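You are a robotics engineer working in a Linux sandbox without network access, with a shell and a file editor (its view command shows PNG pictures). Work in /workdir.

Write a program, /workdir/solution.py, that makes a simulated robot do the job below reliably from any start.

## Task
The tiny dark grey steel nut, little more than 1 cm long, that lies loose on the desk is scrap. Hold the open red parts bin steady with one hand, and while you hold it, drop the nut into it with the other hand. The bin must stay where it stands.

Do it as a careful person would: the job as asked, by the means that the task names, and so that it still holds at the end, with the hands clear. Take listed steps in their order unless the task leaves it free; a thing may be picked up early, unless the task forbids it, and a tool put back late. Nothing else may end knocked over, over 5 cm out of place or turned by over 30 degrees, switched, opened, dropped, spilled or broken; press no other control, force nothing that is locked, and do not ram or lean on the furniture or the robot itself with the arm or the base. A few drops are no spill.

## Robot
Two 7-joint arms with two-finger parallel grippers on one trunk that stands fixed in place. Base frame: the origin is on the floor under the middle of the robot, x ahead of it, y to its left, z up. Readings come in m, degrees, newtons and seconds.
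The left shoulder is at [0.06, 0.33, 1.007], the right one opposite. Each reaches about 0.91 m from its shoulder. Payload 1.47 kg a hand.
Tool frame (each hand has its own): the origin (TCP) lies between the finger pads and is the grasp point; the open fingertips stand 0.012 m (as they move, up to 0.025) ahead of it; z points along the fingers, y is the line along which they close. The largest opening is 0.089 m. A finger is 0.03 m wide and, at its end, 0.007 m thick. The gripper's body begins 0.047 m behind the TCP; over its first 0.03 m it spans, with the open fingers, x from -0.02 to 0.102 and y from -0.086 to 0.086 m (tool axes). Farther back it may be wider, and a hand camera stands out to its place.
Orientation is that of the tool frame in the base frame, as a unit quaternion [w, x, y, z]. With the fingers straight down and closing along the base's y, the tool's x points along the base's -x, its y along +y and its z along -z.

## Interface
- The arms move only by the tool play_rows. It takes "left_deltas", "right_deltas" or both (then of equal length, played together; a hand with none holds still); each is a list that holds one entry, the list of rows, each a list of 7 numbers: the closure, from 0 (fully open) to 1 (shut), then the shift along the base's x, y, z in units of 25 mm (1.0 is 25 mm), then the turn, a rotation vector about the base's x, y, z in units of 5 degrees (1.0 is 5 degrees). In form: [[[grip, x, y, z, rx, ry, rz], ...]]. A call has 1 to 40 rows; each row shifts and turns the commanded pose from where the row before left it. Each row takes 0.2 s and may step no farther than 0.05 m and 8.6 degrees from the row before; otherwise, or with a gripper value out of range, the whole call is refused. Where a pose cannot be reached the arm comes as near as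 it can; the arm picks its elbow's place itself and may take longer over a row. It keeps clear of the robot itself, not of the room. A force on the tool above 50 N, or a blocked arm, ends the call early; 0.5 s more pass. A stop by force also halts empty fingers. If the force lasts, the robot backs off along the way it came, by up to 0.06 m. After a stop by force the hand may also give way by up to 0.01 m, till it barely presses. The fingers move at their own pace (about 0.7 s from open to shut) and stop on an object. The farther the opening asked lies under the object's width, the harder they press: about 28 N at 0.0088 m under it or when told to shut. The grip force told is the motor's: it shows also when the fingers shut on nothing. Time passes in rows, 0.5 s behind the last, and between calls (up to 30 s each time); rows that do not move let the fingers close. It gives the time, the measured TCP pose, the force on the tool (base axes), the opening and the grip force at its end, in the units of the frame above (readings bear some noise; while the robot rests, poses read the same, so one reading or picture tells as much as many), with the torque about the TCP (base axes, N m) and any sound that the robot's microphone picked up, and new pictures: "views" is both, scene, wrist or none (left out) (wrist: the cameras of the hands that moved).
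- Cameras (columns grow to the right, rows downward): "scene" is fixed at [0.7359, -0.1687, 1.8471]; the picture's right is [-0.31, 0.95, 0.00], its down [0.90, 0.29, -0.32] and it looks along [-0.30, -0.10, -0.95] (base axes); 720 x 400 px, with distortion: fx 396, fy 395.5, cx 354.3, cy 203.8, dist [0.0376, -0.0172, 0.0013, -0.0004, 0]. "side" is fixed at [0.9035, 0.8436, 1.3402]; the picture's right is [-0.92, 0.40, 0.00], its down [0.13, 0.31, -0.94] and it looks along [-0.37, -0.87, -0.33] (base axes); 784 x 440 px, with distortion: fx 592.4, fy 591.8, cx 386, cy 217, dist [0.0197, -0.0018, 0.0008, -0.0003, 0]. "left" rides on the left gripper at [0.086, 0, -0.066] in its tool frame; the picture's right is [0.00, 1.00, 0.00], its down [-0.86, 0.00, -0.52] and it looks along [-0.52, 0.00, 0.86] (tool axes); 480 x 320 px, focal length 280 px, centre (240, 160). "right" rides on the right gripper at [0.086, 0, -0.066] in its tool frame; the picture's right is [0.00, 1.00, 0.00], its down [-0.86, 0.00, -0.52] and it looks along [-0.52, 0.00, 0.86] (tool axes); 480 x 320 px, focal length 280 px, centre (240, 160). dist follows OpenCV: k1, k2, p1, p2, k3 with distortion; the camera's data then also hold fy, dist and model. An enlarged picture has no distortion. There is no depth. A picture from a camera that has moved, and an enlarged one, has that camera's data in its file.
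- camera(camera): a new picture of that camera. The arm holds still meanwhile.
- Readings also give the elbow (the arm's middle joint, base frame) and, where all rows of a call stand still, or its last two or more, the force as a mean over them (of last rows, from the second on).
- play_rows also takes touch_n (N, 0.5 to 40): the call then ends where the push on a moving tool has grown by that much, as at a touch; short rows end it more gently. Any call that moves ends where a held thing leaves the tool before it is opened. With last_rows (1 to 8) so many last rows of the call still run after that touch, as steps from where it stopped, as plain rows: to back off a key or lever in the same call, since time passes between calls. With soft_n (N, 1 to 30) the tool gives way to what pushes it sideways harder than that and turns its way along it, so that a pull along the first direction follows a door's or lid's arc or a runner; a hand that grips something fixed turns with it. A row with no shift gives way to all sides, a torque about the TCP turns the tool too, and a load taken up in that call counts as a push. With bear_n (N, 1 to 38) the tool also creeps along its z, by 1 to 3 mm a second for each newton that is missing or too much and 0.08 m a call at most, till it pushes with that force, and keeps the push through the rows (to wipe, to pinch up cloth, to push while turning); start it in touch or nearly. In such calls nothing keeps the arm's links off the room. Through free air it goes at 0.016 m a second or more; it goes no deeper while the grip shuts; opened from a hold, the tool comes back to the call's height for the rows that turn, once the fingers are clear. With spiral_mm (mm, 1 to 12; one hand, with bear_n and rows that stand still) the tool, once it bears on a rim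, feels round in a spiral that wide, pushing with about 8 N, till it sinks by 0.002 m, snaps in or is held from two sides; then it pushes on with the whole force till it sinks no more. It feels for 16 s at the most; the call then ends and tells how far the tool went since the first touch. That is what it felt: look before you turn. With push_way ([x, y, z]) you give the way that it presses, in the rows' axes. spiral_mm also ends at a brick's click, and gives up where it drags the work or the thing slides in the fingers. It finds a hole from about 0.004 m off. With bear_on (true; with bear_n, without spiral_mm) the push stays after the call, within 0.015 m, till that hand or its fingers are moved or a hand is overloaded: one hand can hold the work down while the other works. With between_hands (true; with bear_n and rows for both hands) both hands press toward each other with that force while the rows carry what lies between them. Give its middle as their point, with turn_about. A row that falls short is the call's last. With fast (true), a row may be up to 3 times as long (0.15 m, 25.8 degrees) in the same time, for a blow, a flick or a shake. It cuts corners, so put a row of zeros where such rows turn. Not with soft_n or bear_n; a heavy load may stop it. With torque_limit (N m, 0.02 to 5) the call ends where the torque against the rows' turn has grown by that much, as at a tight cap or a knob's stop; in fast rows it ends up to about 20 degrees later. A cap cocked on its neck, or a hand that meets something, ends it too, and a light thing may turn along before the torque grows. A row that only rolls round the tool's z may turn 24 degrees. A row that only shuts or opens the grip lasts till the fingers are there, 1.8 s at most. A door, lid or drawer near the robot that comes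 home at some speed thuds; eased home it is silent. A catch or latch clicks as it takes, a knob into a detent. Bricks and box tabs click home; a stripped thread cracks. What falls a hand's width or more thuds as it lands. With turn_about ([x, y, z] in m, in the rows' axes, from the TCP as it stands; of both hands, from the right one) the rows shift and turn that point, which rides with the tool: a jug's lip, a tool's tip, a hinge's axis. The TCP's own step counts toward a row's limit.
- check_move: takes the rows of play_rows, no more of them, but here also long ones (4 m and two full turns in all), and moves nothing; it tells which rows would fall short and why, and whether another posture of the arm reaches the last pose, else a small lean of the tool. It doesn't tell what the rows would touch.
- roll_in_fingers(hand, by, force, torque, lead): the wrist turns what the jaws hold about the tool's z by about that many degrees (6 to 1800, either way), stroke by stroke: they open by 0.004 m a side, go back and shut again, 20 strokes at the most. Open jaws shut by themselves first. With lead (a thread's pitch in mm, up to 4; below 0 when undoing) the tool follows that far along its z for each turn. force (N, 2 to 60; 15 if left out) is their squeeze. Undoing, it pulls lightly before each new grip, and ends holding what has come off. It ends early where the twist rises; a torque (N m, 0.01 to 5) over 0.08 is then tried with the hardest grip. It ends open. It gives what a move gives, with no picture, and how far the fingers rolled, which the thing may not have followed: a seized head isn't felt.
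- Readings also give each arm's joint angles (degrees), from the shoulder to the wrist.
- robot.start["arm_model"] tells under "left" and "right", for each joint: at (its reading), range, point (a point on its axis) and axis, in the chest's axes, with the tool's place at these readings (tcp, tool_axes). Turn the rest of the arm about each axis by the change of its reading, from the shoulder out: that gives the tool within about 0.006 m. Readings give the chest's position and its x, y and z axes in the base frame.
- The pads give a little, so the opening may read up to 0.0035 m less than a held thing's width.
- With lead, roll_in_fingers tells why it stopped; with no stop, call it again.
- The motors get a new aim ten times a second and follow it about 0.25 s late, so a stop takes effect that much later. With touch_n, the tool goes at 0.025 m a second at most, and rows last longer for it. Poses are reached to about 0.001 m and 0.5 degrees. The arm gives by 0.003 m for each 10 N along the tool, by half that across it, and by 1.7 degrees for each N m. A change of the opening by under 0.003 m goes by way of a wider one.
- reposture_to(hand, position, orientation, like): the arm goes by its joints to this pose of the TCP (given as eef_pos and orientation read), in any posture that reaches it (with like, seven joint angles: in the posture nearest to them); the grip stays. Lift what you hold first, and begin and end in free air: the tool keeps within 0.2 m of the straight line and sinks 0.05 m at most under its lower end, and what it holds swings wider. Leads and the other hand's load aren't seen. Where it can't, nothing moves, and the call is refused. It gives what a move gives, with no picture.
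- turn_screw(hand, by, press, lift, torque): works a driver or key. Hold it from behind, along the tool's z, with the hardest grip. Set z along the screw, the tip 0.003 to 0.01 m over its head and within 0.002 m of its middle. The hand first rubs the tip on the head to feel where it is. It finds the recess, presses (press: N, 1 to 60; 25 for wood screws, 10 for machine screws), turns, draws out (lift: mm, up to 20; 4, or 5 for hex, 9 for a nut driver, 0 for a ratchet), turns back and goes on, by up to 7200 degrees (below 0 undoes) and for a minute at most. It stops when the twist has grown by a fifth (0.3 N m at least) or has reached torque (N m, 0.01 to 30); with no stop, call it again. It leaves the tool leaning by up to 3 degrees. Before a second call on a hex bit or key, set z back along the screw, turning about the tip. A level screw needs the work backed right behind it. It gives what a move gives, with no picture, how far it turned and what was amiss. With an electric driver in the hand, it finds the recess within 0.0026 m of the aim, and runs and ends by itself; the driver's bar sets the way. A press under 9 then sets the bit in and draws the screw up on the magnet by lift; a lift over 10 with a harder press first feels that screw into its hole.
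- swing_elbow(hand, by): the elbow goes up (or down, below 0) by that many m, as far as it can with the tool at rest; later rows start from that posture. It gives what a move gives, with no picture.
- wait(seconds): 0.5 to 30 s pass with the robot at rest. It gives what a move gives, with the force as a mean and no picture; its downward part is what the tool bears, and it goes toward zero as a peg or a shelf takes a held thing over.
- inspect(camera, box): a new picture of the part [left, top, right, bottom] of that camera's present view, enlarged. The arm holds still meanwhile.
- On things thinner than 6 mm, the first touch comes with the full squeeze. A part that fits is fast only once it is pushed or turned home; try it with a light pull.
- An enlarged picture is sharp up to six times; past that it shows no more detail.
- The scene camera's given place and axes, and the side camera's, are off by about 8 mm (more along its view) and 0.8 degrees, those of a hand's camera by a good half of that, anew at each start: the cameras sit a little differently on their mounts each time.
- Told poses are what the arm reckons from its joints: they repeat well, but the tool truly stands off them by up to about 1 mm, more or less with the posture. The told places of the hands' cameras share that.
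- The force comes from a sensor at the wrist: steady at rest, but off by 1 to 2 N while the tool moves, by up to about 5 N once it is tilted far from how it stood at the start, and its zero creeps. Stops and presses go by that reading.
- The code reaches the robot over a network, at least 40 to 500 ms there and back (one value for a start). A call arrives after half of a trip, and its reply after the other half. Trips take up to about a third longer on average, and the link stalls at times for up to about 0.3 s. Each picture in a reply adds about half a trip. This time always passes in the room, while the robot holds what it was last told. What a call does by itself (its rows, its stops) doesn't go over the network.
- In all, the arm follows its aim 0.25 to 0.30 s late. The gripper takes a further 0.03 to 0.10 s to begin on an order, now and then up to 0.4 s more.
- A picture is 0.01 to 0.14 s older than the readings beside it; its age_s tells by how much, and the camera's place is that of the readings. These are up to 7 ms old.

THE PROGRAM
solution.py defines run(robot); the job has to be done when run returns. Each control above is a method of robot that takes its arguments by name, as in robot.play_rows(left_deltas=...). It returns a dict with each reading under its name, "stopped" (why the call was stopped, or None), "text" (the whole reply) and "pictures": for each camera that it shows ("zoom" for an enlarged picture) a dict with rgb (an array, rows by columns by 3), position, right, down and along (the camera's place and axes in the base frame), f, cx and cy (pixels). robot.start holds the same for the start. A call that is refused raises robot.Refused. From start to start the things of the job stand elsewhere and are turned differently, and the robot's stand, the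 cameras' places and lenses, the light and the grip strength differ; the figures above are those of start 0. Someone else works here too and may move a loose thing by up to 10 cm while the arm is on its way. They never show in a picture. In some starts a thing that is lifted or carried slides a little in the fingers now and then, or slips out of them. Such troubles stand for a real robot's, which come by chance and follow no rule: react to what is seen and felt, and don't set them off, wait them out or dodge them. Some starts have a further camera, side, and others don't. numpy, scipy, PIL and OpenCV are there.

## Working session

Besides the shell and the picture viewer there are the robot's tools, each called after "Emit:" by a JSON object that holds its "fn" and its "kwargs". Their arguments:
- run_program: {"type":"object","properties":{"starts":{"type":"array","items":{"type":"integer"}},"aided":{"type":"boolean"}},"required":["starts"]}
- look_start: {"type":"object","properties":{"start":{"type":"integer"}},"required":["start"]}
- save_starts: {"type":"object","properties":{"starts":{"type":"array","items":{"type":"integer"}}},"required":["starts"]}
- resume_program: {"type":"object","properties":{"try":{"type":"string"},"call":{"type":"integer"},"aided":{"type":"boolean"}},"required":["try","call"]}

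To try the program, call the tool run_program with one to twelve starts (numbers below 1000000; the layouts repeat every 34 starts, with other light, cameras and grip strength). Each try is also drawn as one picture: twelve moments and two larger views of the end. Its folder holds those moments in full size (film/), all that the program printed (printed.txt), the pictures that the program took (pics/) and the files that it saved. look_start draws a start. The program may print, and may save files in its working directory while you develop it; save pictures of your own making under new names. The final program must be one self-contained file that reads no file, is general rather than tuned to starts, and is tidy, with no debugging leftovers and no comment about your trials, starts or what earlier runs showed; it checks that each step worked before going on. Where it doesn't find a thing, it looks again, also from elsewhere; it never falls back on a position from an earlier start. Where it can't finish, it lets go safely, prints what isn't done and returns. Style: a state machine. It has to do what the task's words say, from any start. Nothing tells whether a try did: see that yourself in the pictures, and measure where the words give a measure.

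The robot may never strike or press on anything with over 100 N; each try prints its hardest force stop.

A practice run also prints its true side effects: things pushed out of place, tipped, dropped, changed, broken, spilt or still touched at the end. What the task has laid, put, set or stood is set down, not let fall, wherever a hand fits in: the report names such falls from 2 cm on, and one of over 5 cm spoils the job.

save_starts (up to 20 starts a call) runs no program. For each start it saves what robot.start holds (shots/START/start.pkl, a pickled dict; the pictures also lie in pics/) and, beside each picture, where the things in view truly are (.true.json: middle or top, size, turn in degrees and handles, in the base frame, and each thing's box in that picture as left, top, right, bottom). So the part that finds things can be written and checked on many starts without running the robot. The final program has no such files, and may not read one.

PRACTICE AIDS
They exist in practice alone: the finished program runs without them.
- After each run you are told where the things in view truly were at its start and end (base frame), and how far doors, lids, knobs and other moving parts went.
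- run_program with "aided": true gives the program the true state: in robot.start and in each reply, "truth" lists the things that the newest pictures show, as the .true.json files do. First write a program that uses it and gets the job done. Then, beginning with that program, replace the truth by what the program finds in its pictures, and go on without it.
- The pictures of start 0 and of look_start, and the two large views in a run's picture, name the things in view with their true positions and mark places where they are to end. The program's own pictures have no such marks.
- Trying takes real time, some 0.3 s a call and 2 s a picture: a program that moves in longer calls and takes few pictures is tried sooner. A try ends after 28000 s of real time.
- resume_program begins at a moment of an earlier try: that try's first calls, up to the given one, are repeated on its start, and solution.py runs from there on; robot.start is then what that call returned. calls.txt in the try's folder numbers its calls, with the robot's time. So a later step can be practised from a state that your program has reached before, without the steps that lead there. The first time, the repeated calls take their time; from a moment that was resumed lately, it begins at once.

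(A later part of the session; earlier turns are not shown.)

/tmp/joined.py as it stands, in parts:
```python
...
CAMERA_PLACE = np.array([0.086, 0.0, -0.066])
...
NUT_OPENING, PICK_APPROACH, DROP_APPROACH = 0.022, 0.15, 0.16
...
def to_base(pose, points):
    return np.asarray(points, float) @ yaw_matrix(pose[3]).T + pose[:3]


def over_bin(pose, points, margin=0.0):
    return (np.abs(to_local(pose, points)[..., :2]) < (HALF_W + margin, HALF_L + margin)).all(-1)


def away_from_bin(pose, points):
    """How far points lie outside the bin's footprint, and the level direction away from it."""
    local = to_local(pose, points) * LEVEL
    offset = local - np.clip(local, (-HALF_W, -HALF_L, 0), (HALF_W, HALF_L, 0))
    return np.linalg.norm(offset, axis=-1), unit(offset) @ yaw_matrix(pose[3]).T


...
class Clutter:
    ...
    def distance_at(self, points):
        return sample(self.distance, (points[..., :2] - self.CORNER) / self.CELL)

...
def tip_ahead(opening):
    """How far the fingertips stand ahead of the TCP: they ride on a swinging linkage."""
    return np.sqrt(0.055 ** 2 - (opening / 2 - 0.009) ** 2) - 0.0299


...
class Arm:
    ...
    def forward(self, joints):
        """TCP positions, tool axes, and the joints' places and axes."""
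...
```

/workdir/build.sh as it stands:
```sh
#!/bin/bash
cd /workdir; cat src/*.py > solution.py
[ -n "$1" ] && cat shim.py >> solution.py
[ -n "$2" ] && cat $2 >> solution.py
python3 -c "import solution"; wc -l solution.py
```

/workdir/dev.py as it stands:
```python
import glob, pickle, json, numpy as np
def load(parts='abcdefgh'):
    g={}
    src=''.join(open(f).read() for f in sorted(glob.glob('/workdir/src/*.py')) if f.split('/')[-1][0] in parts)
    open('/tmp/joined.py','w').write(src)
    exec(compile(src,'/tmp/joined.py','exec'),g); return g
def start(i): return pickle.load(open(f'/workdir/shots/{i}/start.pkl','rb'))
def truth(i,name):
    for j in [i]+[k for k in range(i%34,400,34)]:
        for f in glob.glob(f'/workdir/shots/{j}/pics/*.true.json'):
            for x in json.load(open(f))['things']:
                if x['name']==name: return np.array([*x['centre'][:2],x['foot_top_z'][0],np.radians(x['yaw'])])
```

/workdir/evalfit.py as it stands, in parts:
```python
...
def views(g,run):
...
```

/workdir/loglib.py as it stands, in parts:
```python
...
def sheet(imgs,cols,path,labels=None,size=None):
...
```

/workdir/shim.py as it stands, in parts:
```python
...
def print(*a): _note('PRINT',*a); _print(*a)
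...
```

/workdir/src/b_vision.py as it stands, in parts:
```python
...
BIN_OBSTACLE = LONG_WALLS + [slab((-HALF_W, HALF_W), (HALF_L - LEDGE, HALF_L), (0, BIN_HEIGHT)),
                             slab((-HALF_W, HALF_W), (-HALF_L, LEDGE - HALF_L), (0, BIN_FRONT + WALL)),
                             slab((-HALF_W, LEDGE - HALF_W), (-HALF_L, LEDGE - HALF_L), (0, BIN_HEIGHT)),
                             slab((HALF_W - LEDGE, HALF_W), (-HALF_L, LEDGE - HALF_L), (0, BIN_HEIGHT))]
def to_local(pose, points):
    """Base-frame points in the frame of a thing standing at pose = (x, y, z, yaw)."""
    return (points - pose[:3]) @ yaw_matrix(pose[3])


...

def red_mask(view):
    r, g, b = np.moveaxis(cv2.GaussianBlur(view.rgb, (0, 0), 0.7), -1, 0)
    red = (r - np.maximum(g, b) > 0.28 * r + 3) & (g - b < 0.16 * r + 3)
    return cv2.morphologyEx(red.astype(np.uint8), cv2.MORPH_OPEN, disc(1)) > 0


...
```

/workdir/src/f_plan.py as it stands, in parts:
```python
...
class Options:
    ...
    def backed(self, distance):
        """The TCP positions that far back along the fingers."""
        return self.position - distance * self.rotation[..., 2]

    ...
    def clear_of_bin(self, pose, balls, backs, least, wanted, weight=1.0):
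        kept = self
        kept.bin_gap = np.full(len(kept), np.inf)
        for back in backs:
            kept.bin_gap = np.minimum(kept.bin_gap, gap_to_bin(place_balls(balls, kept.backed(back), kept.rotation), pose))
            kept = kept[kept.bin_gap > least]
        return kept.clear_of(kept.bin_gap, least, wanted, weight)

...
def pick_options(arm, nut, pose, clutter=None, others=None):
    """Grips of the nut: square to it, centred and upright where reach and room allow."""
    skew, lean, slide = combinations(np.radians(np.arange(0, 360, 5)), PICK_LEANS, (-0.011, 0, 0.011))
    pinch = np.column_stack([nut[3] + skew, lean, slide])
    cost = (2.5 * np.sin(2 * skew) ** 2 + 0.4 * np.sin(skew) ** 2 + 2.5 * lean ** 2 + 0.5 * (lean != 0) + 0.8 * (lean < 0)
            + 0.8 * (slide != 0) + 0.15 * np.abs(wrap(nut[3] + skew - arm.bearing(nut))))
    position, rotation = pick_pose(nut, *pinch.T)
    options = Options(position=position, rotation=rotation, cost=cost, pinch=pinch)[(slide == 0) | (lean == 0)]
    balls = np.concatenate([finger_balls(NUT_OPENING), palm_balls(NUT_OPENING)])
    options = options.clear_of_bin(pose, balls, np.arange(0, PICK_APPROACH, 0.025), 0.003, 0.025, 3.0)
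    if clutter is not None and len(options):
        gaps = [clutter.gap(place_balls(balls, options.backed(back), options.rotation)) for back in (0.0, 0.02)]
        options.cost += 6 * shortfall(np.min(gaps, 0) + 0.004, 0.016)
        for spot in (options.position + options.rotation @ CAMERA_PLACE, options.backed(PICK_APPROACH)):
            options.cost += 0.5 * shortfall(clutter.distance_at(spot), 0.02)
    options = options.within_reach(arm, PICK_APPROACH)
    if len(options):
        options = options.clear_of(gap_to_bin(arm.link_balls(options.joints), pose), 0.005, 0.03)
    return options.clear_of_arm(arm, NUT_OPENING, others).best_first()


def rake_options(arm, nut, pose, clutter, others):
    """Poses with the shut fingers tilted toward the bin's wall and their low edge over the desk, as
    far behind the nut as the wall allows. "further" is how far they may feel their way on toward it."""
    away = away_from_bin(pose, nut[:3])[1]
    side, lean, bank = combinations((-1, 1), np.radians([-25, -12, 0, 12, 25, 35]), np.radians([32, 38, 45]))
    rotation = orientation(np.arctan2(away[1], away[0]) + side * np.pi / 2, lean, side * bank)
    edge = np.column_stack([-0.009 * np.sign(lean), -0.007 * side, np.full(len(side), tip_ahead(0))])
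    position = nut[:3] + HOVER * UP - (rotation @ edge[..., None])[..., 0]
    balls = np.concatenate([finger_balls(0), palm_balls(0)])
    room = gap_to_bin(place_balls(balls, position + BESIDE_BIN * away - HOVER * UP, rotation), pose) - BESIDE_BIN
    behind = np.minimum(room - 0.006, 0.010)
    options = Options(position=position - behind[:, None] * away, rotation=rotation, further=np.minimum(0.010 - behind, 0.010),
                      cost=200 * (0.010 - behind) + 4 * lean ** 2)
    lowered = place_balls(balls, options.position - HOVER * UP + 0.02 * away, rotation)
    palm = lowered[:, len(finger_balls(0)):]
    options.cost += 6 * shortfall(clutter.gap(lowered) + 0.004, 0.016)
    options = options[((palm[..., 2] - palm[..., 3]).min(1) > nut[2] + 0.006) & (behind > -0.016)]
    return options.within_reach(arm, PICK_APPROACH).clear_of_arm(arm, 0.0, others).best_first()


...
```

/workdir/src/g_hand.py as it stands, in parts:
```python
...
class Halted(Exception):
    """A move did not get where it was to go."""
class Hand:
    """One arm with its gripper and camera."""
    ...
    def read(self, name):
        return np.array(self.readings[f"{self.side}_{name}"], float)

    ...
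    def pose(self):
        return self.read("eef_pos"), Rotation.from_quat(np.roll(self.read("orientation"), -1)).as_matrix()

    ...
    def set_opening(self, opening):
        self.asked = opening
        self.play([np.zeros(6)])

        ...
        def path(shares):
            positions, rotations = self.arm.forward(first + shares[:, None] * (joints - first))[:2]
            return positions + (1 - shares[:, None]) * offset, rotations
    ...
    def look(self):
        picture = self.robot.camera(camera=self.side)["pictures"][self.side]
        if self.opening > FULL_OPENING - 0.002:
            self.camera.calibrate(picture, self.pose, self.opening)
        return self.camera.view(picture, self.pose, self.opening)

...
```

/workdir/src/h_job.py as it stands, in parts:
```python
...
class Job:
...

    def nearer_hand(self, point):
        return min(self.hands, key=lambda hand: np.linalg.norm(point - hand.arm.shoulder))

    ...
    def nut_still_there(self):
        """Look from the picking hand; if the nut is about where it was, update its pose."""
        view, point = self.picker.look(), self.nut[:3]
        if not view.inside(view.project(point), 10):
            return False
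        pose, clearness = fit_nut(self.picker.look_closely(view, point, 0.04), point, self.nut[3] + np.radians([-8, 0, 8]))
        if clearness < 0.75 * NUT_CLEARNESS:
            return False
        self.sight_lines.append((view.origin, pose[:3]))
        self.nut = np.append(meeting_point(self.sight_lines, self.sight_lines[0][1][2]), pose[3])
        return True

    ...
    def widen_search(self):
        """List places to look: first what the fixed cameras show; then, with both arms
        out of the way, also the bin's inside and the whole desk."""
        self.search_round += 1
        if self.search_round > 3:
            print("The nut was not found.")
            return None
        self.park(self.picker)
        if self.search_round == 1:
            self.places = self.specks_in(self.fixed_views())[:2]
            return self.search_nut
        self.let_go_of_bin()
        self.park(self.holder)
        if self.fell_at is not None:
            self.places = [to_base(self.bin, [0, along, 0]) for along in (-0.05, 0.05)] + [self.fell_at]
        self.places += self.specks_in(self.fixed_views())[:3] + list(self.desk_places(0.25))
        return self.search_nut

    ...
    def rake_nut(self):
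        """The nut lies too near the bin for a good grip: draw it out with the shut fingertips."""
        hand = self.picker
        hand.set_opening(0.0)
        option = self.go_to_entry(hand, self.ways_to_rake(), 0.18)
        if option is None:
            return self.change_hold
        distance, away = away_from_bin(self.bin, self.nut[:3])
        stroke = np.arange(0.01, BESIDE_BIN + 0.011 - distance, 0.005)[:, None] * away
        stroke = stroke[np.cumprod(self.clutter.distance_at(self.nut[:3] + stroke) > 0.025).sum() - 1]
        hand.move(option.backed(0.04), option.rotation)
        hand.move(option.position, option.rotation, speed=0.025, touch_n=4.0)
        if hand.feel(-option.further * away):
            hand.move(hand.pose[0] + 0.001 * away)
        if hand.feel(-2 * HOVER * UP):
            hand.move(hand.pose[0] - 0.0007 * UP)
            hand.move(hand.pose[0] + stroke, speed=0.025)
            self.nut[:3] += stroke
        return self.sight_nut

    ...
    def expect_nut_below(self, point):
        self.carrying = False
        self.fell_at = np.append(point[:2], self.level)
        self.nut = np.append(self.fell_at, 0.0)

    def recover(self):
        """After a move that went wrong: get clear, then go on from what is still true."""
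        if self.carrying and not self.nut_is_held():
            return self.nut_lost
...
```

View /workdir/runs/008_start4/film.png

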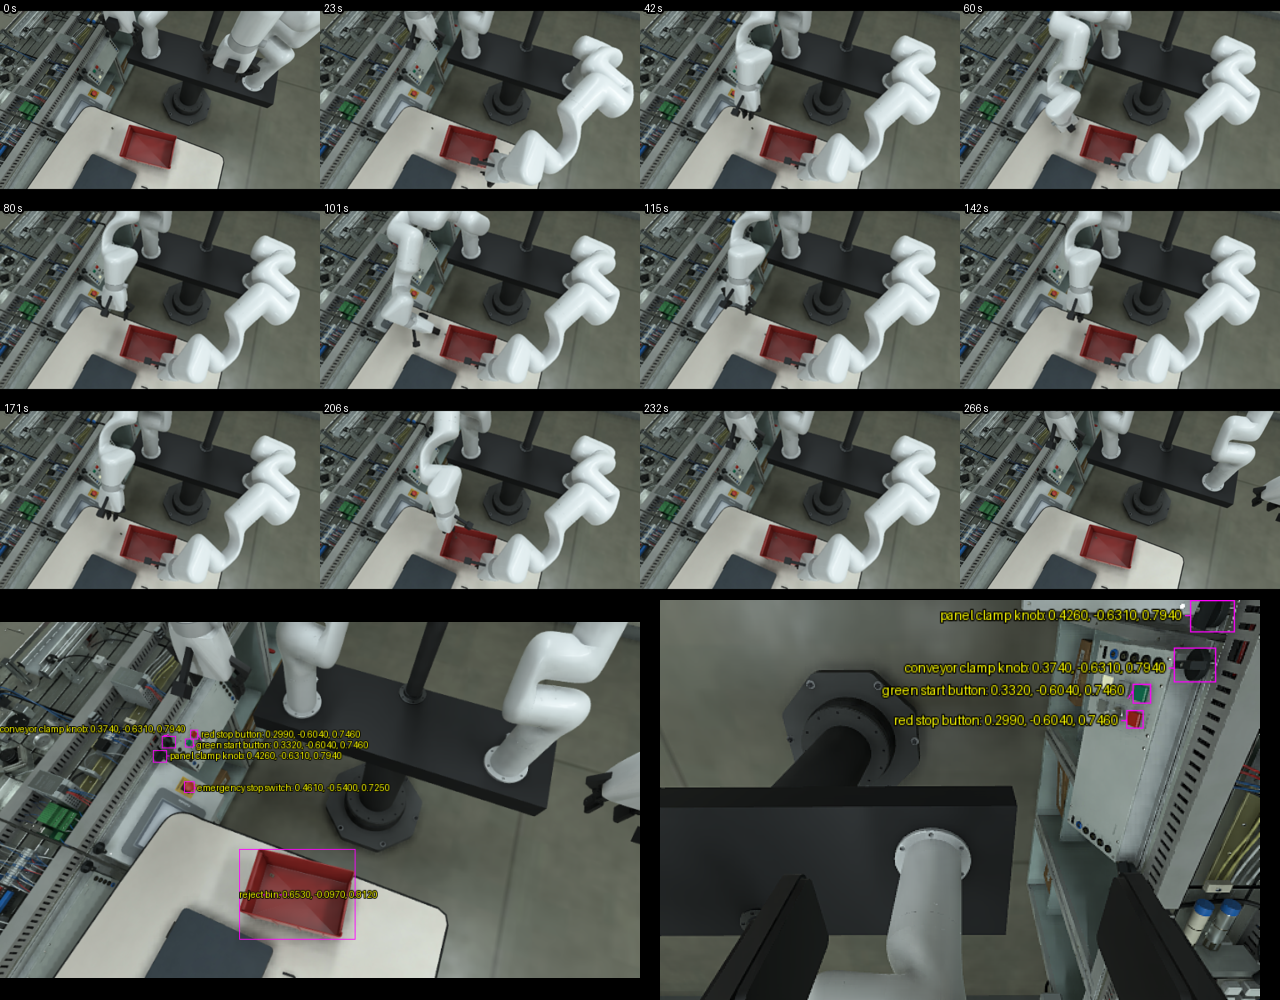

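```bash
cd /workdir && cat loglib.py evalfit.py rep.py; cat runs/008_start3/trace.txt | sed -n 10,40p | cut -c1-160
```

```text
import pickle, glob, numpy as np, cv2
def load(run):
    d=sorted(glob.glob(f'/workdir/runs/{run}*'))[0]
    return pickle.load(open(d+'/log.pkl','rb'))
def calls(log): return [x for x in log if x[0]=='call']
def sheet(imgs,cols,path,labels=None,size=None):
    out=[]
    for i,im in enumerate(imgs):
        im=np.ascontiguousarray(np.clip(im,0,255).astype(np.uint8)[...,:3])
        if size: im=cv2.resize(im,size,interpolation=cv2.INTER_CUBIC)
        if labels: cv2.putText(im,str(labels[i]),(3,14),0,0.45,(255,255,0),1)
        out.append(im)
    while len(out)%cols: out.append(np.zeros_like(out[0]))
    cv2.imwrite(path,np.vstack([np.hstack(out[i:i+cols]) for i in range(0,len(out),cols)])[...,::-1])
"""views(run): calibrated hand views with the nut's truth"""
from loglib import *
from scipy.spatial.transform import Rotation
def views(g,run):
    st,log=load(run); R=dict(st); out=[]; n=-1; nut=None
    cams=[x for x in log if x[0]=='state'][-1][2]['cams']
    for x in log:
        if x[0]!='call': continue
        n+=1; _,name,k,r=x
        R.update({a:b for a,b in r.items() if a.startswith(('left_','right_'))})
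        t=[t for t in r.get('truth',[]) if t['name']=='slot nut']
        if name in('camera','inspect') and k['camera'] in('left','right'):
            s=k['camera']; cam=g['HandCamera'](); cam.shift,cam.roll=cams[s]
            tool=(np.array(R[s+'_eef_pos']),Rotation.from_quat(np.roll(R[s+'_orientation'],-1)).as_matrix())
            out.append(dict(n=n,kind=name,side=s,view=cam.view(list(r['pictures'].values())[0],tool,R[s+'_opening']),truth=t[0] if t else None,opening=R[s+'_opening'],tool=tool))
    return out
def crop(g,v,p,poses=(),half=0.016,size=200):
    c=v.project(p+[0,0,.003]); s=v.f[0]/np.linalg.norm(p-v.origin)*half; k=size/(2*s)
    M=np.array([[k,0,size/2-k*c[0]],[0,k,size/2-k*c[1]]]); im=v.rgb.copy(); im[v.hidden,2]+=60
    im=cv2.warpAffine(np.clip(im,0,255),M,(size,size),flags=cv2.INTER_CUBIC).clip(0,255).astype(np.uint8)
    for pose,col in poses:
        for a,b in g['seen_edges'](v,pose,g['NUT_RESTING'][0])[0]:
            cv2.line(im,tuple((M@[*a,1]).astype(int)),tuple((M@[*b,1]).astype(int)),col,1)
    return im
"""one line per run: states, errors against the truth"""
import sys,glob,re
from loglib import *
from scipy.spatial.transform import Rotation
ab=dict(rake_nut='RAKE',change_hold='CHG',survey='sv',search_bin='SB',choose_hands='ch',sight_bin='sb',hold_bin='hb',sight_nut='sn',search_nut='SN',widen_search='WS',approach_nut='an',grip_nut='gn',carry_nut='cn',drop_nut='dn',nut_lost='LOST',recover='REC',finish='F')
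def wrap(a,p): return (a+p/2)%p-p/2
for d in sorted(glob.glob('/workdir/runs/*')):
    k=int(d.split('/')[-1][:3])
    if not int(sys.argv[1])<=k<=int(sys.argv[2] if len(sys.argv)>2 else 999): continue
    try: st,log=load(d.split('/')[-1])
    except Exception as e: print(d,'no log'); continue
    out=[];T={};R=dict(st);t=0
    for x in log:
        if x[0]=='call':
            r=x[3]; R.update(r); t=r.get('clock',t)
            for q in r.get('truth',[]): T[q['name']]=q
            if r.get('stopped') and 'force' in r['stopped'] and cur!='grip_nut': out.append('!touch')
        elif x[0]=='refused': out.append('!refused')
        elif x[0]=='note' and x[1].startswith('>>'): cur=x[1].split()[1]; out.append(ab[cur])
        elif x[0]=='note' and 'Traceback' in x[1]: out.append('TRACEBACK')
        elif x[0]=='fit':
            p,c=x[2]; q=T.get('slot nut'); e='' if q is None else f"/{np.linalg.norm(p[:2]-q['centre'][:2])*1000:.0f}/{abs(wrap(np.degrees(p[3])-q['yaw'],180)):.0f}"+(f"T{q['tilt']}" if q['tilt'] else '')
            out.append(f'({c:.2f}{e})')
        elif x[0]=='state':
            S=x[2]; pk='right' if S['holder']=='left' else 'left'
            if x[1]=='hold_bin' and 'reject bin' in T:
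                q=T['reject bin']; out.append(f"[{S['holder'][0]} {np.linalg.norm(S['bin'][:2]-q['centre'][:2])*1000:.0f}mm z{(S['bin'][2]-.75)*1000:+.0f} {wrap(np.degrees(S['bin'][3])-q['yaw'],360):.0f}d]")
            if x[1]=='grip_nut': out.append(f"[l{np.degrees(S['pinch'][1]):.0f} o{R[pk+'_opening']*1000:.1f}]")
    print(d.split('/')[-1],f't={t:.0f}',' '.join(out).replace(' (','(').replace(' [','['))
>> sight_nut t=35.0 call=15
     fit_nut [0.7814, -0.4888, 0.7485, 1.3046] 0.8724
>> approach_nut t=38.2 call=19
   option 360 9.5698
     fit_nut [0.7807, -0.4887, 0.7485, 1.2555] 0.3119
   nut_still_there True [0.7811, -0.4887, 0.749, 1.2555]
     fit_nut [0.7792, -0.4893, 0.749, 1.3107] 0.5409
   nut_still_there True [0.7808, -0.4892, 0.7513, 1.3107]
>> grip_nut t=46.8 call=27
>> sight_nut t=56.2 call=31
     fit_nut [0.7755, -0.4102, 0.7485, 1.2155] 0.7011
>> approach_nut t=64.0 call=37
   option 396 1.0645
     fit_nut [0.7726, -0.4107, 0.7485, 1.165] 0.9923
   nut_still_there True [0.7738, -0.4105, 0.7491, 1.165]
     fit_nut [0.7733, -0.4114, 0.7491, 1.1956] 0.9872
   nut_still_there True [0.7737, -0.4108, 0.7504, 1.1956]
>> grip_nut t=75.5 call=45
>> carry_nut t=88.7 call=50
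   bin_is_held True [0.6304, 0.087, 0.7485, 2.9354]
   option 157 3.433
>> drop_nut t=108.2 call=54
   bin_is_held True [0.6304, 0.087, 0.7485, 2.9354]
>> sight_nut t=109.6 call=55
     fit_nut [0.6371, 0.0642, 0.7515, 2.8222] 0.9075
>> finish t=118.3 call=61
PRINT Done: the nut is in the bin.
```

```bash
cd /workdir && cat > /tmp/v4.py <<'E'
import sys; sys.path.insert(0,'/workdir')
import dev; from evalfit import *
g=dev.load()
V=views(g,'008_start4')
sel=[v for v in V if v['n']>=58 and v['n']<=66 or v['n']>=102]
print([(v['n'],v['kind'],v['side']) for v in sel])
sheet([v['view'].rgb for v in sel],4,'/tmp/a.png',[f"{v['n']} {v['kind']}" for v in sel],(400,267))
E
python3 /tmp/v4.py
```

```text
[(61, 'camera', 'right'), (62, 'inspect', 'right'), (64, 'camera', 'right'), (65, 'inspect', 'right'), (105, 'camera', 'right'), (108, 'camera', 'right'), (115, 'camera', 'right'), (127, 'camera', 'right'), (128, 'inspect', 'right'), (129, 'inspect', 'right'), (130, 'inspect', 'right'), (133, 'camera', 'right'), (136, 'camera', 'right'), (137, 'inspect', 'right')]
```

View /tmp/a.png

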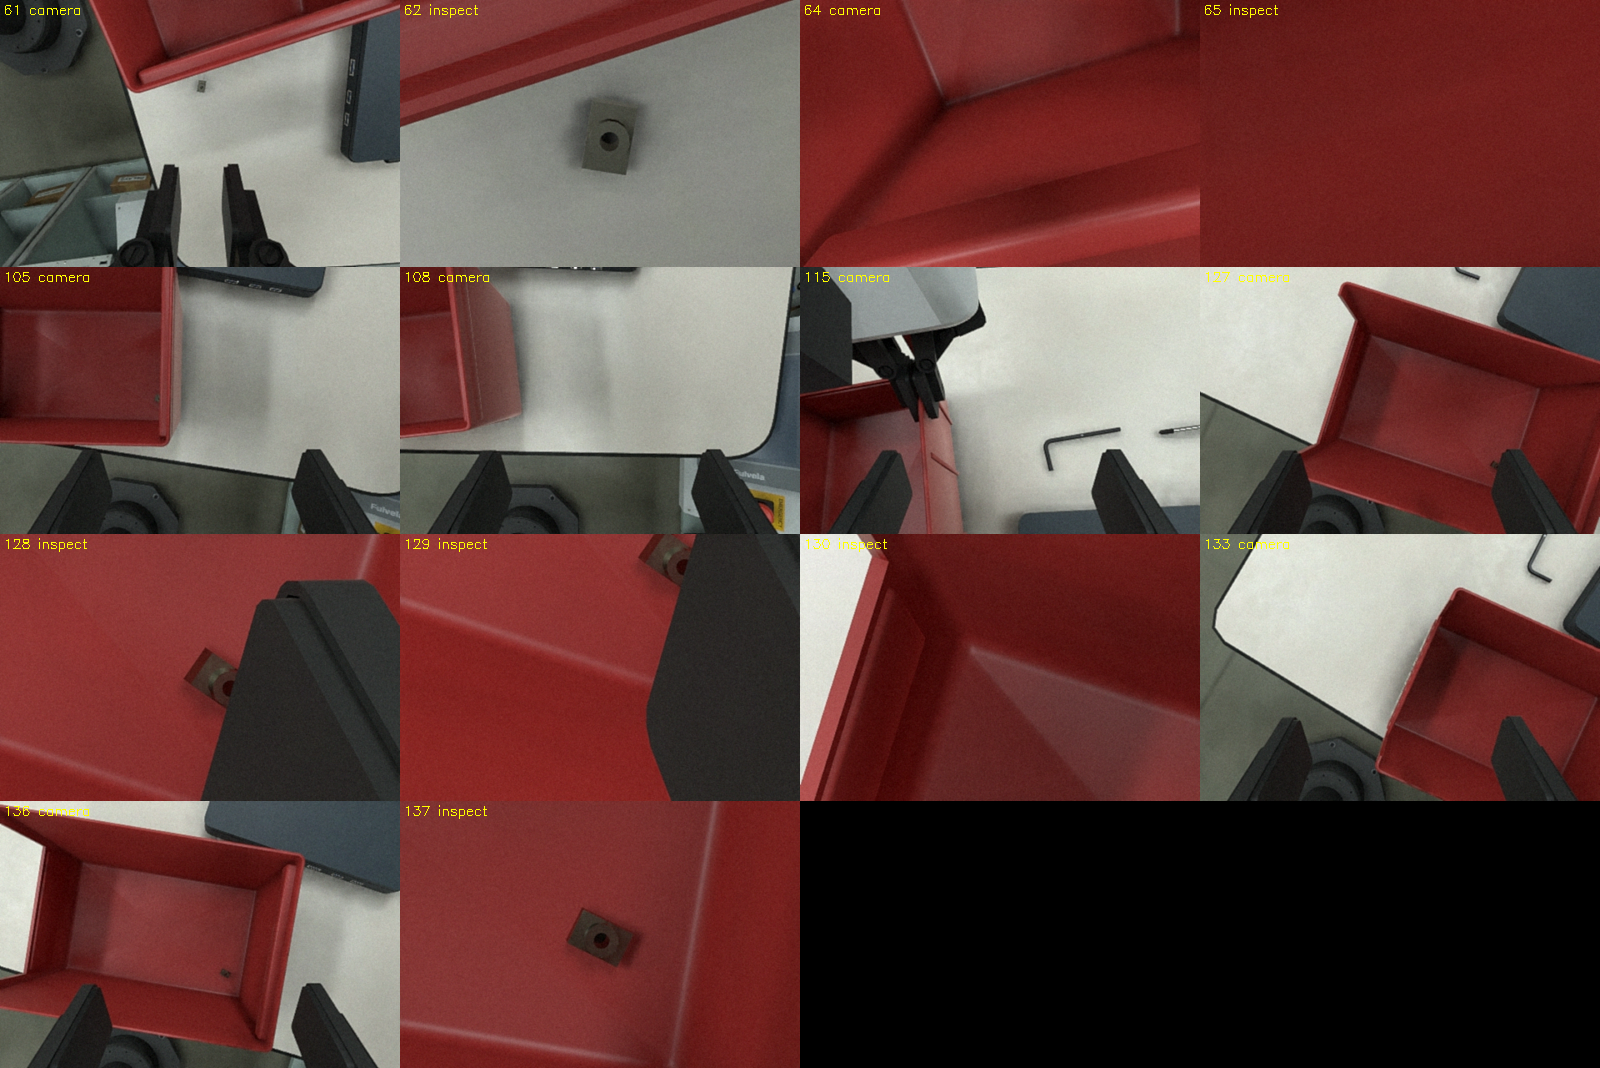

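```bash
cd /workdir && cat > /tmp/v5.py <<'E'
import sys; sys.path.insert(0,'/workdir')
from loglib import *
st,log=load(sys.argv[1]); n=-1
for x in log:
    if x[0]=='call':
        n+=1
        if int(sys.argv[2])<=n<=int(sys.argv[3]):
            r=x[3]; k=x[2]; s='right' if 'right_deltas' in k or k.get('hand')=='right' else 'left'
            d=k.get(s+'_deltas'); t=[t['centre'] for t in r.get('truth',[]) if t['name']=='slot nut']
            print(n,x[1],r.get('clock'),None if d is None else (len(d[0]),(np.sum(d[0],0)[1:4]*25).round(1).tolist()),r.get(s+'_eef_pos'),r.get(s+'_wrist_force'),r.get(s+'_opening'),(r.get('stopped') or '')[:60],t)
    elif x[0]=='note' and int(sys.argv[2])<=n<=int(sys.argv[3]): print('   ',x[1][:100])
E
python3 /tmp/v5.py 008_start4 38 49;python3 /tmp/v5.py 008_start4 71 81
cat > t_carry.py <<'E'
"""draw clutter map + carry path of runs"""
import sys,dev
from loglib import *
g=dev.load(); ims=[];labs=[]
for run in sys.argv[1:]:
    st,log=load(run); cur=None;S=None;opt=None
    for x in log:
        if x[0]=='note' and x[1].startswith('>>'): cur=x[1].split()[1]
        if x[0]=='state': S=x[2]
        if x[0]=='option' and cur=='carry_nut' and x[3] is not None and opt is None: opt=x;B=S['bin'];N=S['nut']
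    if opt is None: continue
    _,side,j0,o,D=opt; arm=g['Arm'](st,side); C=g['Clutter']
    im=np.dstack([np.clip(D.astype(float)*2500,0,200)+40*(D>0)]*3).astype(np.uint8).copy()
    px=lambda p:np.round((np.asarray(p)[...,:2]-C.CORNER)/C.CELL).astype(np.int32)
    P,Rm=arm.forward(np.linspace(j0,o['entry'],40))[:2]; tips=P+.025*Rm[...,2]
    over=o['position']-(.16-.025)*o['rotation'][:,2]
    cv2.polylines(im,[px(g['to_base'](B,[[-.075,-.1175,0],[-.075,.1175,0],[.075,.1175,0],[.075,-.1175,0]]))],False,(255,0,0),2)
    cv2.polylines(im,[px(np.vstack([tips,over,o['position']+.025*o['rotation'][:,2]]))],False,(0,0,255),2)
    cv2.circle(im,tuple(px(N).tolist()),3,(0,160,0),-1)
    ims.append(im[90:520,100:400].transpose(1,0,2)); labs.append(f"{run} {o['cost']:.1f}")
sheet(ims,4,'/tmp/a.png',labs,(400,280))
E
python3 t_carry.py 008_start2 008_start3/ 008_start30 008_start5 008_start7 008_start8 008_start9 2>&1 | tail -3
```

```text
38 inspect None None None None None  [[0.626, -0.235, 0.753]]
         fit_nut [0.6253, -0.2352, 0.7477, 1.2617] 0.7311
    >> approach_nut t=79.4 call=39
    >> rake_nut t=79.4 call=39
39 play_rows 83.3 (3, [0.0, 0.0, 0.0]) [0.5904, -0.2807, 0.9478] [0.0, 0.2, -0.7] 0.0  [[0.626, -0.235, 0.753]]
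40 check_move None (9, [48.4, -56.8, -52.0]) None None None  [[0.626, -0.235, 0.753]]
41 play_rows 87.3 (15, [48.4, -56.8, -52.0]) [0.6387, -0.3377, 0.8956] [0.0, 0.0, 1.0] 0.0  [[0.626, -0.235, 0.753]]
       option 25 0.2335
42 play_rows 89.9 (9, [-8.8, 67.4, -86.5]) [0.6295, -0.2701, 0.8086] [0.0, 0.1, 0.9] 0.0  [[0.626, -0.235, 0.753]]
43 play_rows 92.6 (10, [-2.8, 24.2, -31.0]) [0.6266, -0.2455, 0.7787] [-0.9, -0.3, 3.5] 0.0  [[0.625, -0.234, 0.753]]
44 play_rows 94.0 (3, [-0.0, 0.3, 0.0]) [0.6266, -0.2455, 0.7787] [-0.6, -0.3, 3.5] 0.0  [[0.625, -0.234, 0.753]]
45 play_rows 95.4 (28, [0.0, 0.0, -30.0]) [0.6267, -0.2455, 0.7787] [-0.4, 0.0, 2.3] 0.0 stopped in row 3 (right hand): the force on the tool changed [[0.626, -0.234, 0.753]]
46 play_rows 96.7 (3, [0.0, 0.0, -0.7]) [0.6267, -0.2455, 0.7787] [-0.7, 0.2, 3.6] 0.0  [[0.626, -0.234, 0.753]]
47 play_rows 101.3 (19, [7.2, -54.5, 0.0]) [0.6337, -0.2993, 0.7774] [0.0, -0.3, 1.1] 0.0  [[0.628, -0.249, 0.753]]
    >> sight_nut t=101.3 call=48
48 play_rows 104.8 (14, [12.8, -91.5, 154.5]) [0.6461, -0.3909, 0.9318] [-0.1, 0.2, 1.3] 0.0  [[0.628, -0.249, 0.753]]
49 play_rows 107.2 (3, [0.0, 0.0, 0.0]) [0.6461, -0.3908, 0.9324] [-0.3, 0.0, 0.9] 0.0888  [[0.628, -0.249, 0.753]]
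71 inspect None None None None None  [[0.628, -0.249, 0.753]]
         fit_nut [0.6278, -0.2503, 0.7477, 1.2642] 0.9029
    >> approach_nut t=138.2 call=72
    >> rake_nut t=138.2 call=72
72 play_rows 142.2 (3, [0.0, 0.0, 0.0]) [0.5928, -0.255, 0.9479] [-0.1, -0.1, -0.3] 0.0  [[0.628, -0.249, 0.753]]
73 check_move None (8, [46.6, -82.9, -41.0]) None None None  [[0.628, -0.249, 0.753]]
74 play_rows 146.0 (14, [46.6, -82.9, -41.0]) [0.6399, -0.3381, 0.9065] [-0.1, -0.1, 1.0] 0.0  [[0.628, -0.249, 0.753]]
       option 25 0.1319
75 play_rows 148.5 (9, [-8.2, 58.0, -92.9]) [0.6314, -0.2801, 0.8134] [-0.2, -0.1, 1.1] 0.0  [[0.628, -0.249, 0.753]]
76 play_rows 151.3 (10, [-2.5, 21.0, -33.7]) [0.629, -0.2585, 0.7801] [-0.2, -0.3, 0.9] 0.0  [[0.628, -0.249, 0.753]]
77 play_rows 152.6 (3, [0.0, 0.0, 0.0]) [0.629, -0.2587, 0.7801] [-0.3, -0.1, 0.9] 0.0  [[0.628, -0.249, 0.753]]
78 play_rows 153.8 (28, [0.0, 0.0, -30.0]) [0.6291, -0.2589, 0.7799] [-0.3, -0.3, 1.1] 0.0 stopped in row 2 (right hand): the force on the tool changed [[0.628, -0.249, 0.753]]
79 play_rows 155.2 (3, [0.0, 0.0, -0.7]) [0.6292, -0.2588, 0.7798] [-0.5, 0.3, 3.8] 0.0  [[0.629, -0.249, 0.753]]
80 play_rows 158.9 (15, [5.3, -39.7, 0.0]) [0.6345, -0.2988, 0.7788] [-0.2, 0.0, 1.3] 0.0  [[0.633, -0.274, 0.753]]
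    >> sight_nut t=158.9 call=81
81 play_rows 162.3 (13, [10.3, -78.6, 154.6]) [0.645, -0.377, 0.9338] [-0.3, 0.1, 0.7] 0.0  [[0.633, -0.274, 0.753]]
    return pickle.load(open(d+'/log.pkl','rb'))
                       ~~~~^^^^^^^^^^^^^^^^^^^
NotADirectoryError: [Errno 20] Not a directory: '/workdir/runs/008_start3/calls.txt/log.pkl'
```

View /tmp/a.png

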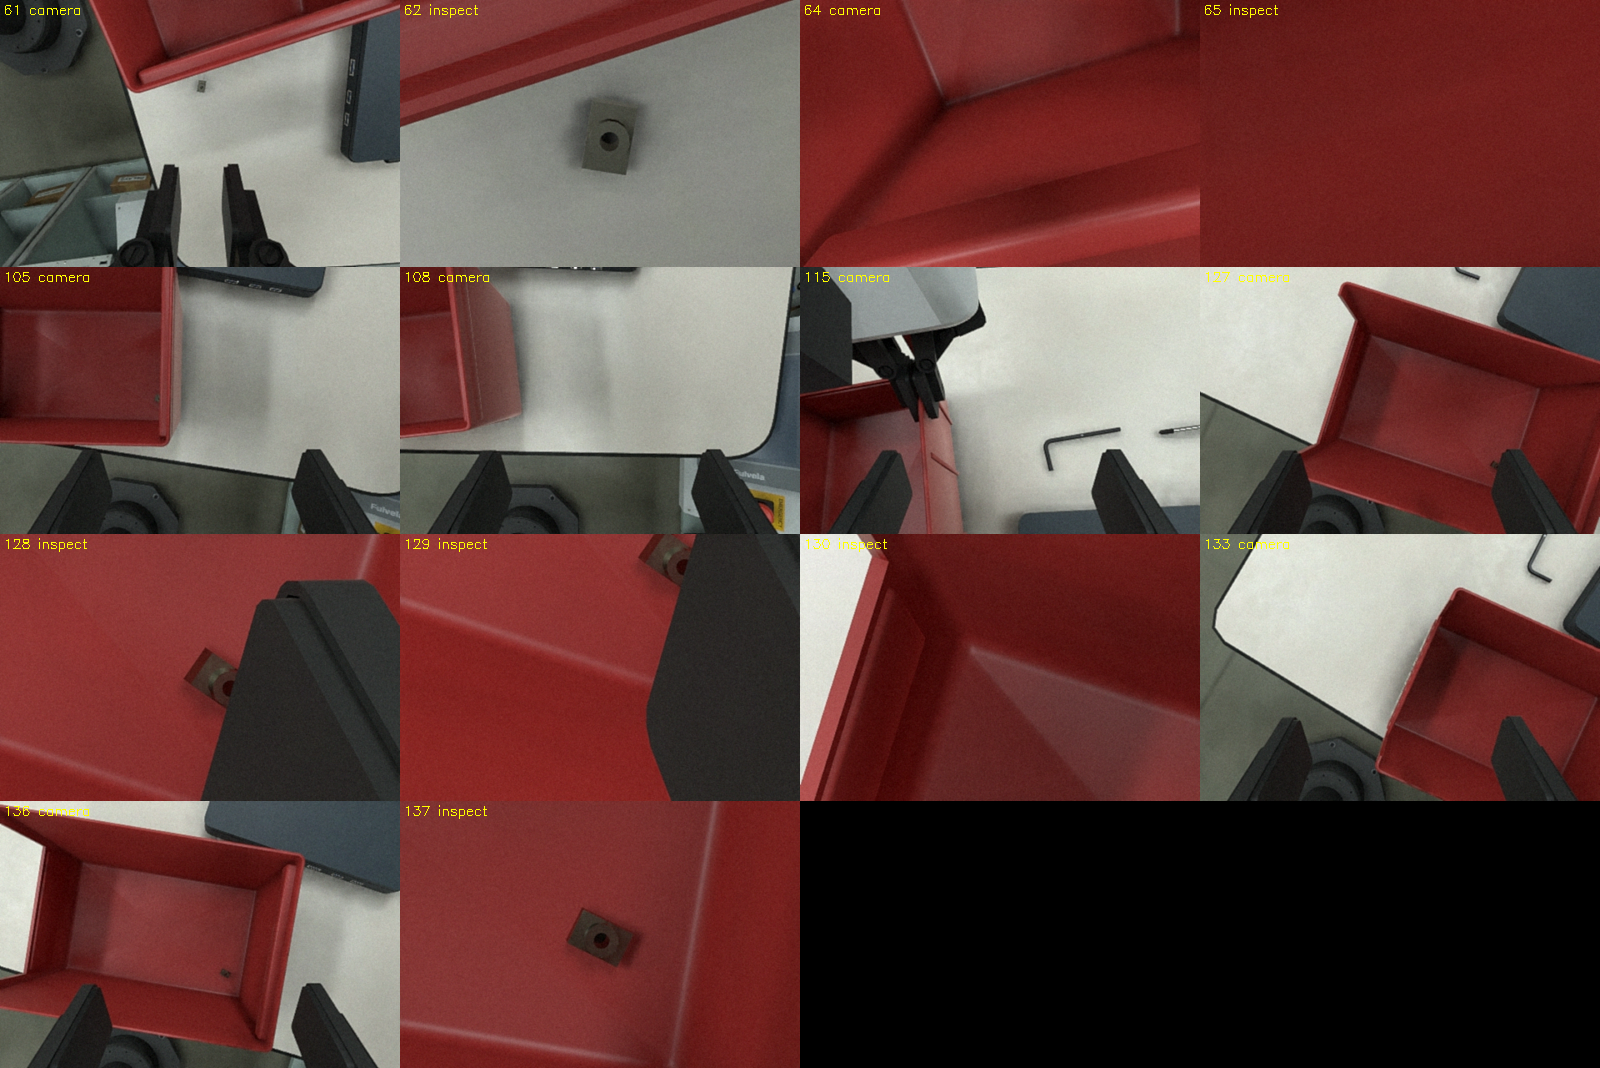

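```bash
cd /workdir && python3 - <<'E'
import re
p='loglib.py'; s=open(p).read()
s=s.replace("d=sorted(glob.glob(f'/workdir/runs/{run}*'))[0]","d=sorted(glob.glob(f'/workdir/runs/{run}*'),key=len)[0]"); open(p,'w').write(s)
p='src/f_plan.py'; s=open(p).read()
s=s.replace("-0.007 * side, np.full","0.007 * side, np.full")
s=s.replace("""    options = options.clear_of_bin(pose, balls, np.arange(0, PICK_APPROACH, 0.025), 0.003, 0.025, 3.0)
""","""    options = options.clear_of_bin(pose, balls, np.arange(0, PICK_APPROACH, 0.025), 0.003, 0.025, 3.0)
    options.cost += 1.0 * hidden_by_bin(pose, nut[:3], options.backed(0.04) + options.rotation @ CAMERA_PLACE)
""")
open(p,'w').write(s)
p='src/b_vision.py'; s=open(p).read()
s=s.replace('''def red_mask(view):''','''def hidden_by_bin(pose, point, cameras):
    """Whether the bin's walls stand between the point and each of the cameras."""
    ways = point + np.linspace(0.1, 1, 40)[:, None] * (cameras - point)[..., None, :]
    return np.any([(np.abs(to_local(pose, ways) - middle) < half + 0.005).all(-1) for middle, half in BIN_OBSTACLE], (0, -1))


def red_mask(view):''')
open(p,'w').write(s)
p='src/h_job.py'; s=open(p).read()
s=s.replace('''        """Look from the picking hand; if the nut is about where it was, update its pose."""
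        view, point = self.picker.look(), self.nut[:3]
''','''        """Look from the picking hand, if the bin isn't in the way; if the nut is about where it was, update its pose."""
        view, point = self.picker.look(), self.nut[:3]
        if hidden_by_bin(self.bin, point, view.origin):
            return True
''')
s=s.replace("stroke = stroke[np.cumprod(self.clutter.distance_at(self.nut[:3] + stroke) > 0.025).sum() - 1]","stroke = stroke[np.cumprod(self.clutter.distance_at(self.nut[:3] + stroke[1:]) > 0.025).sum()]")
open(p,'w').write(s)
E
python3 t_carry.py 008_start2 008_start3 008_start30 008_start5 008_start7 008_start8 008_start9 2>&1 | tail -3
```

```text
(no output)
```

View /tmp/a.png

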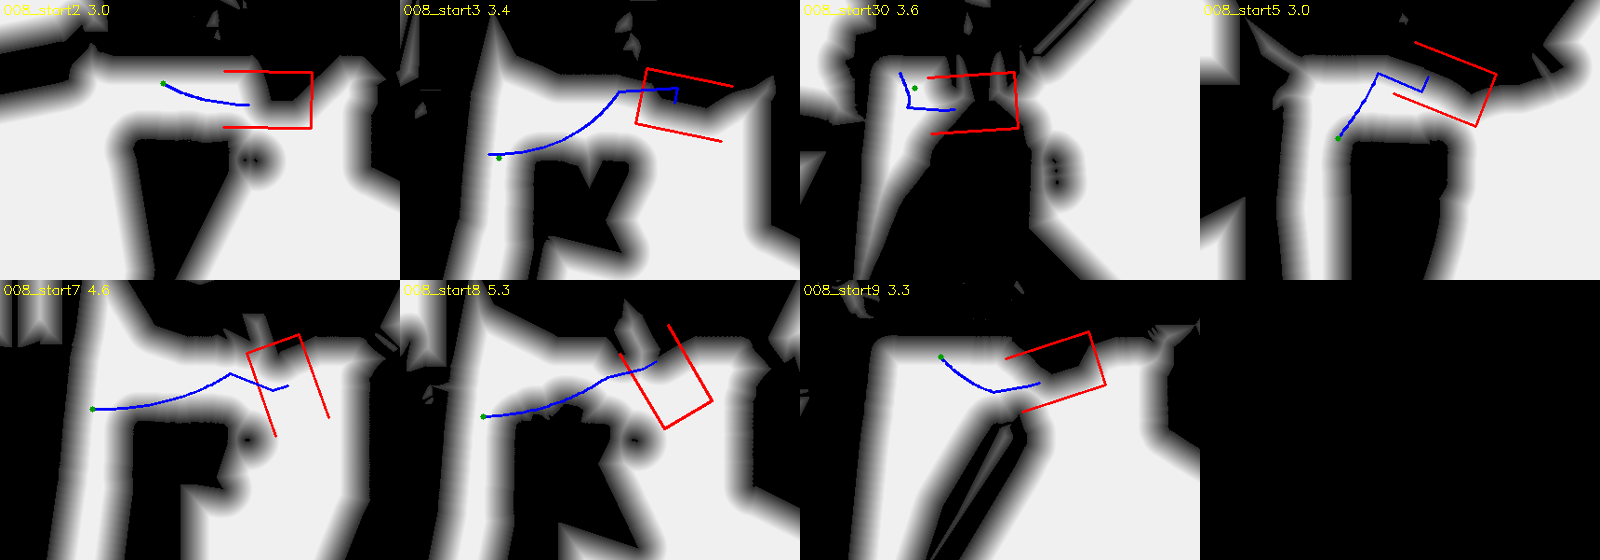

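```bash
cd /workdir && python3 - <<'E'
p='src/h_job.py'; s=open(p).read()
s=s.replace('''        self.nut = np.append(self.fell_at, 0.0)

''','''        self.nut = np.append(self.fell_at, 0.0)
        if over_bin(self.bin, point, 0.08):
            self.places = self.places_in_bin()

''')
s=s.replace('''    def nearer_hand(self, point):''','''    def places_in_bin(self):
        places = to_base(self.bin, [[0, -0.05, 0], [0, 0.05, 0]])
        return list(places[np.argsort(np.linalg.norm(places - self.fell_at, axis=-1))])

    def nearer_hand(self, point):''')
s=s.replace("self.places = [to_base(self.bin, [0, along, 0]) for along in (-0.05, 0.05)] + [self.fell_at]","self.places = self.places_in_bin() + [self.fell_at]")
open(p,'w').write(s)
E
cat > tw_wall.py <<'E'
def _tweak(job):
    rng=np.random.default_rng(int(abs(job.robot.start['left_eef_pos'][0])*1e4)+7)
    d=rng.uniform(0.003,0.018); hand_follow=Hand.follow; st={'done':False}
    def follow(self,path,speed,**o):
        if job.carrying and self is job.picker and not st['done']:
            sh=np.linspace(0,1,1000); P,R=path(sh); dist=away_from_bin(job.bin,P+tip_ahead(.008)*R[...,2])[0]
            if dist.min()<d and dist[0]>d:
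                k=sh[np.argmax(dist<d)]; st['done']=True
                hand_follow(self,lambda s:path(s*k),speed)
                self.set_opening(0.016); self.set_opening(0.0); raise Halted(f'let go at d={d:.4f}')
        hand_follow(self,path,speed,**o)
    Hand.follow=follow
E
./build.sh dbg tw_wall.py
```

```text
1578 solution.py
```

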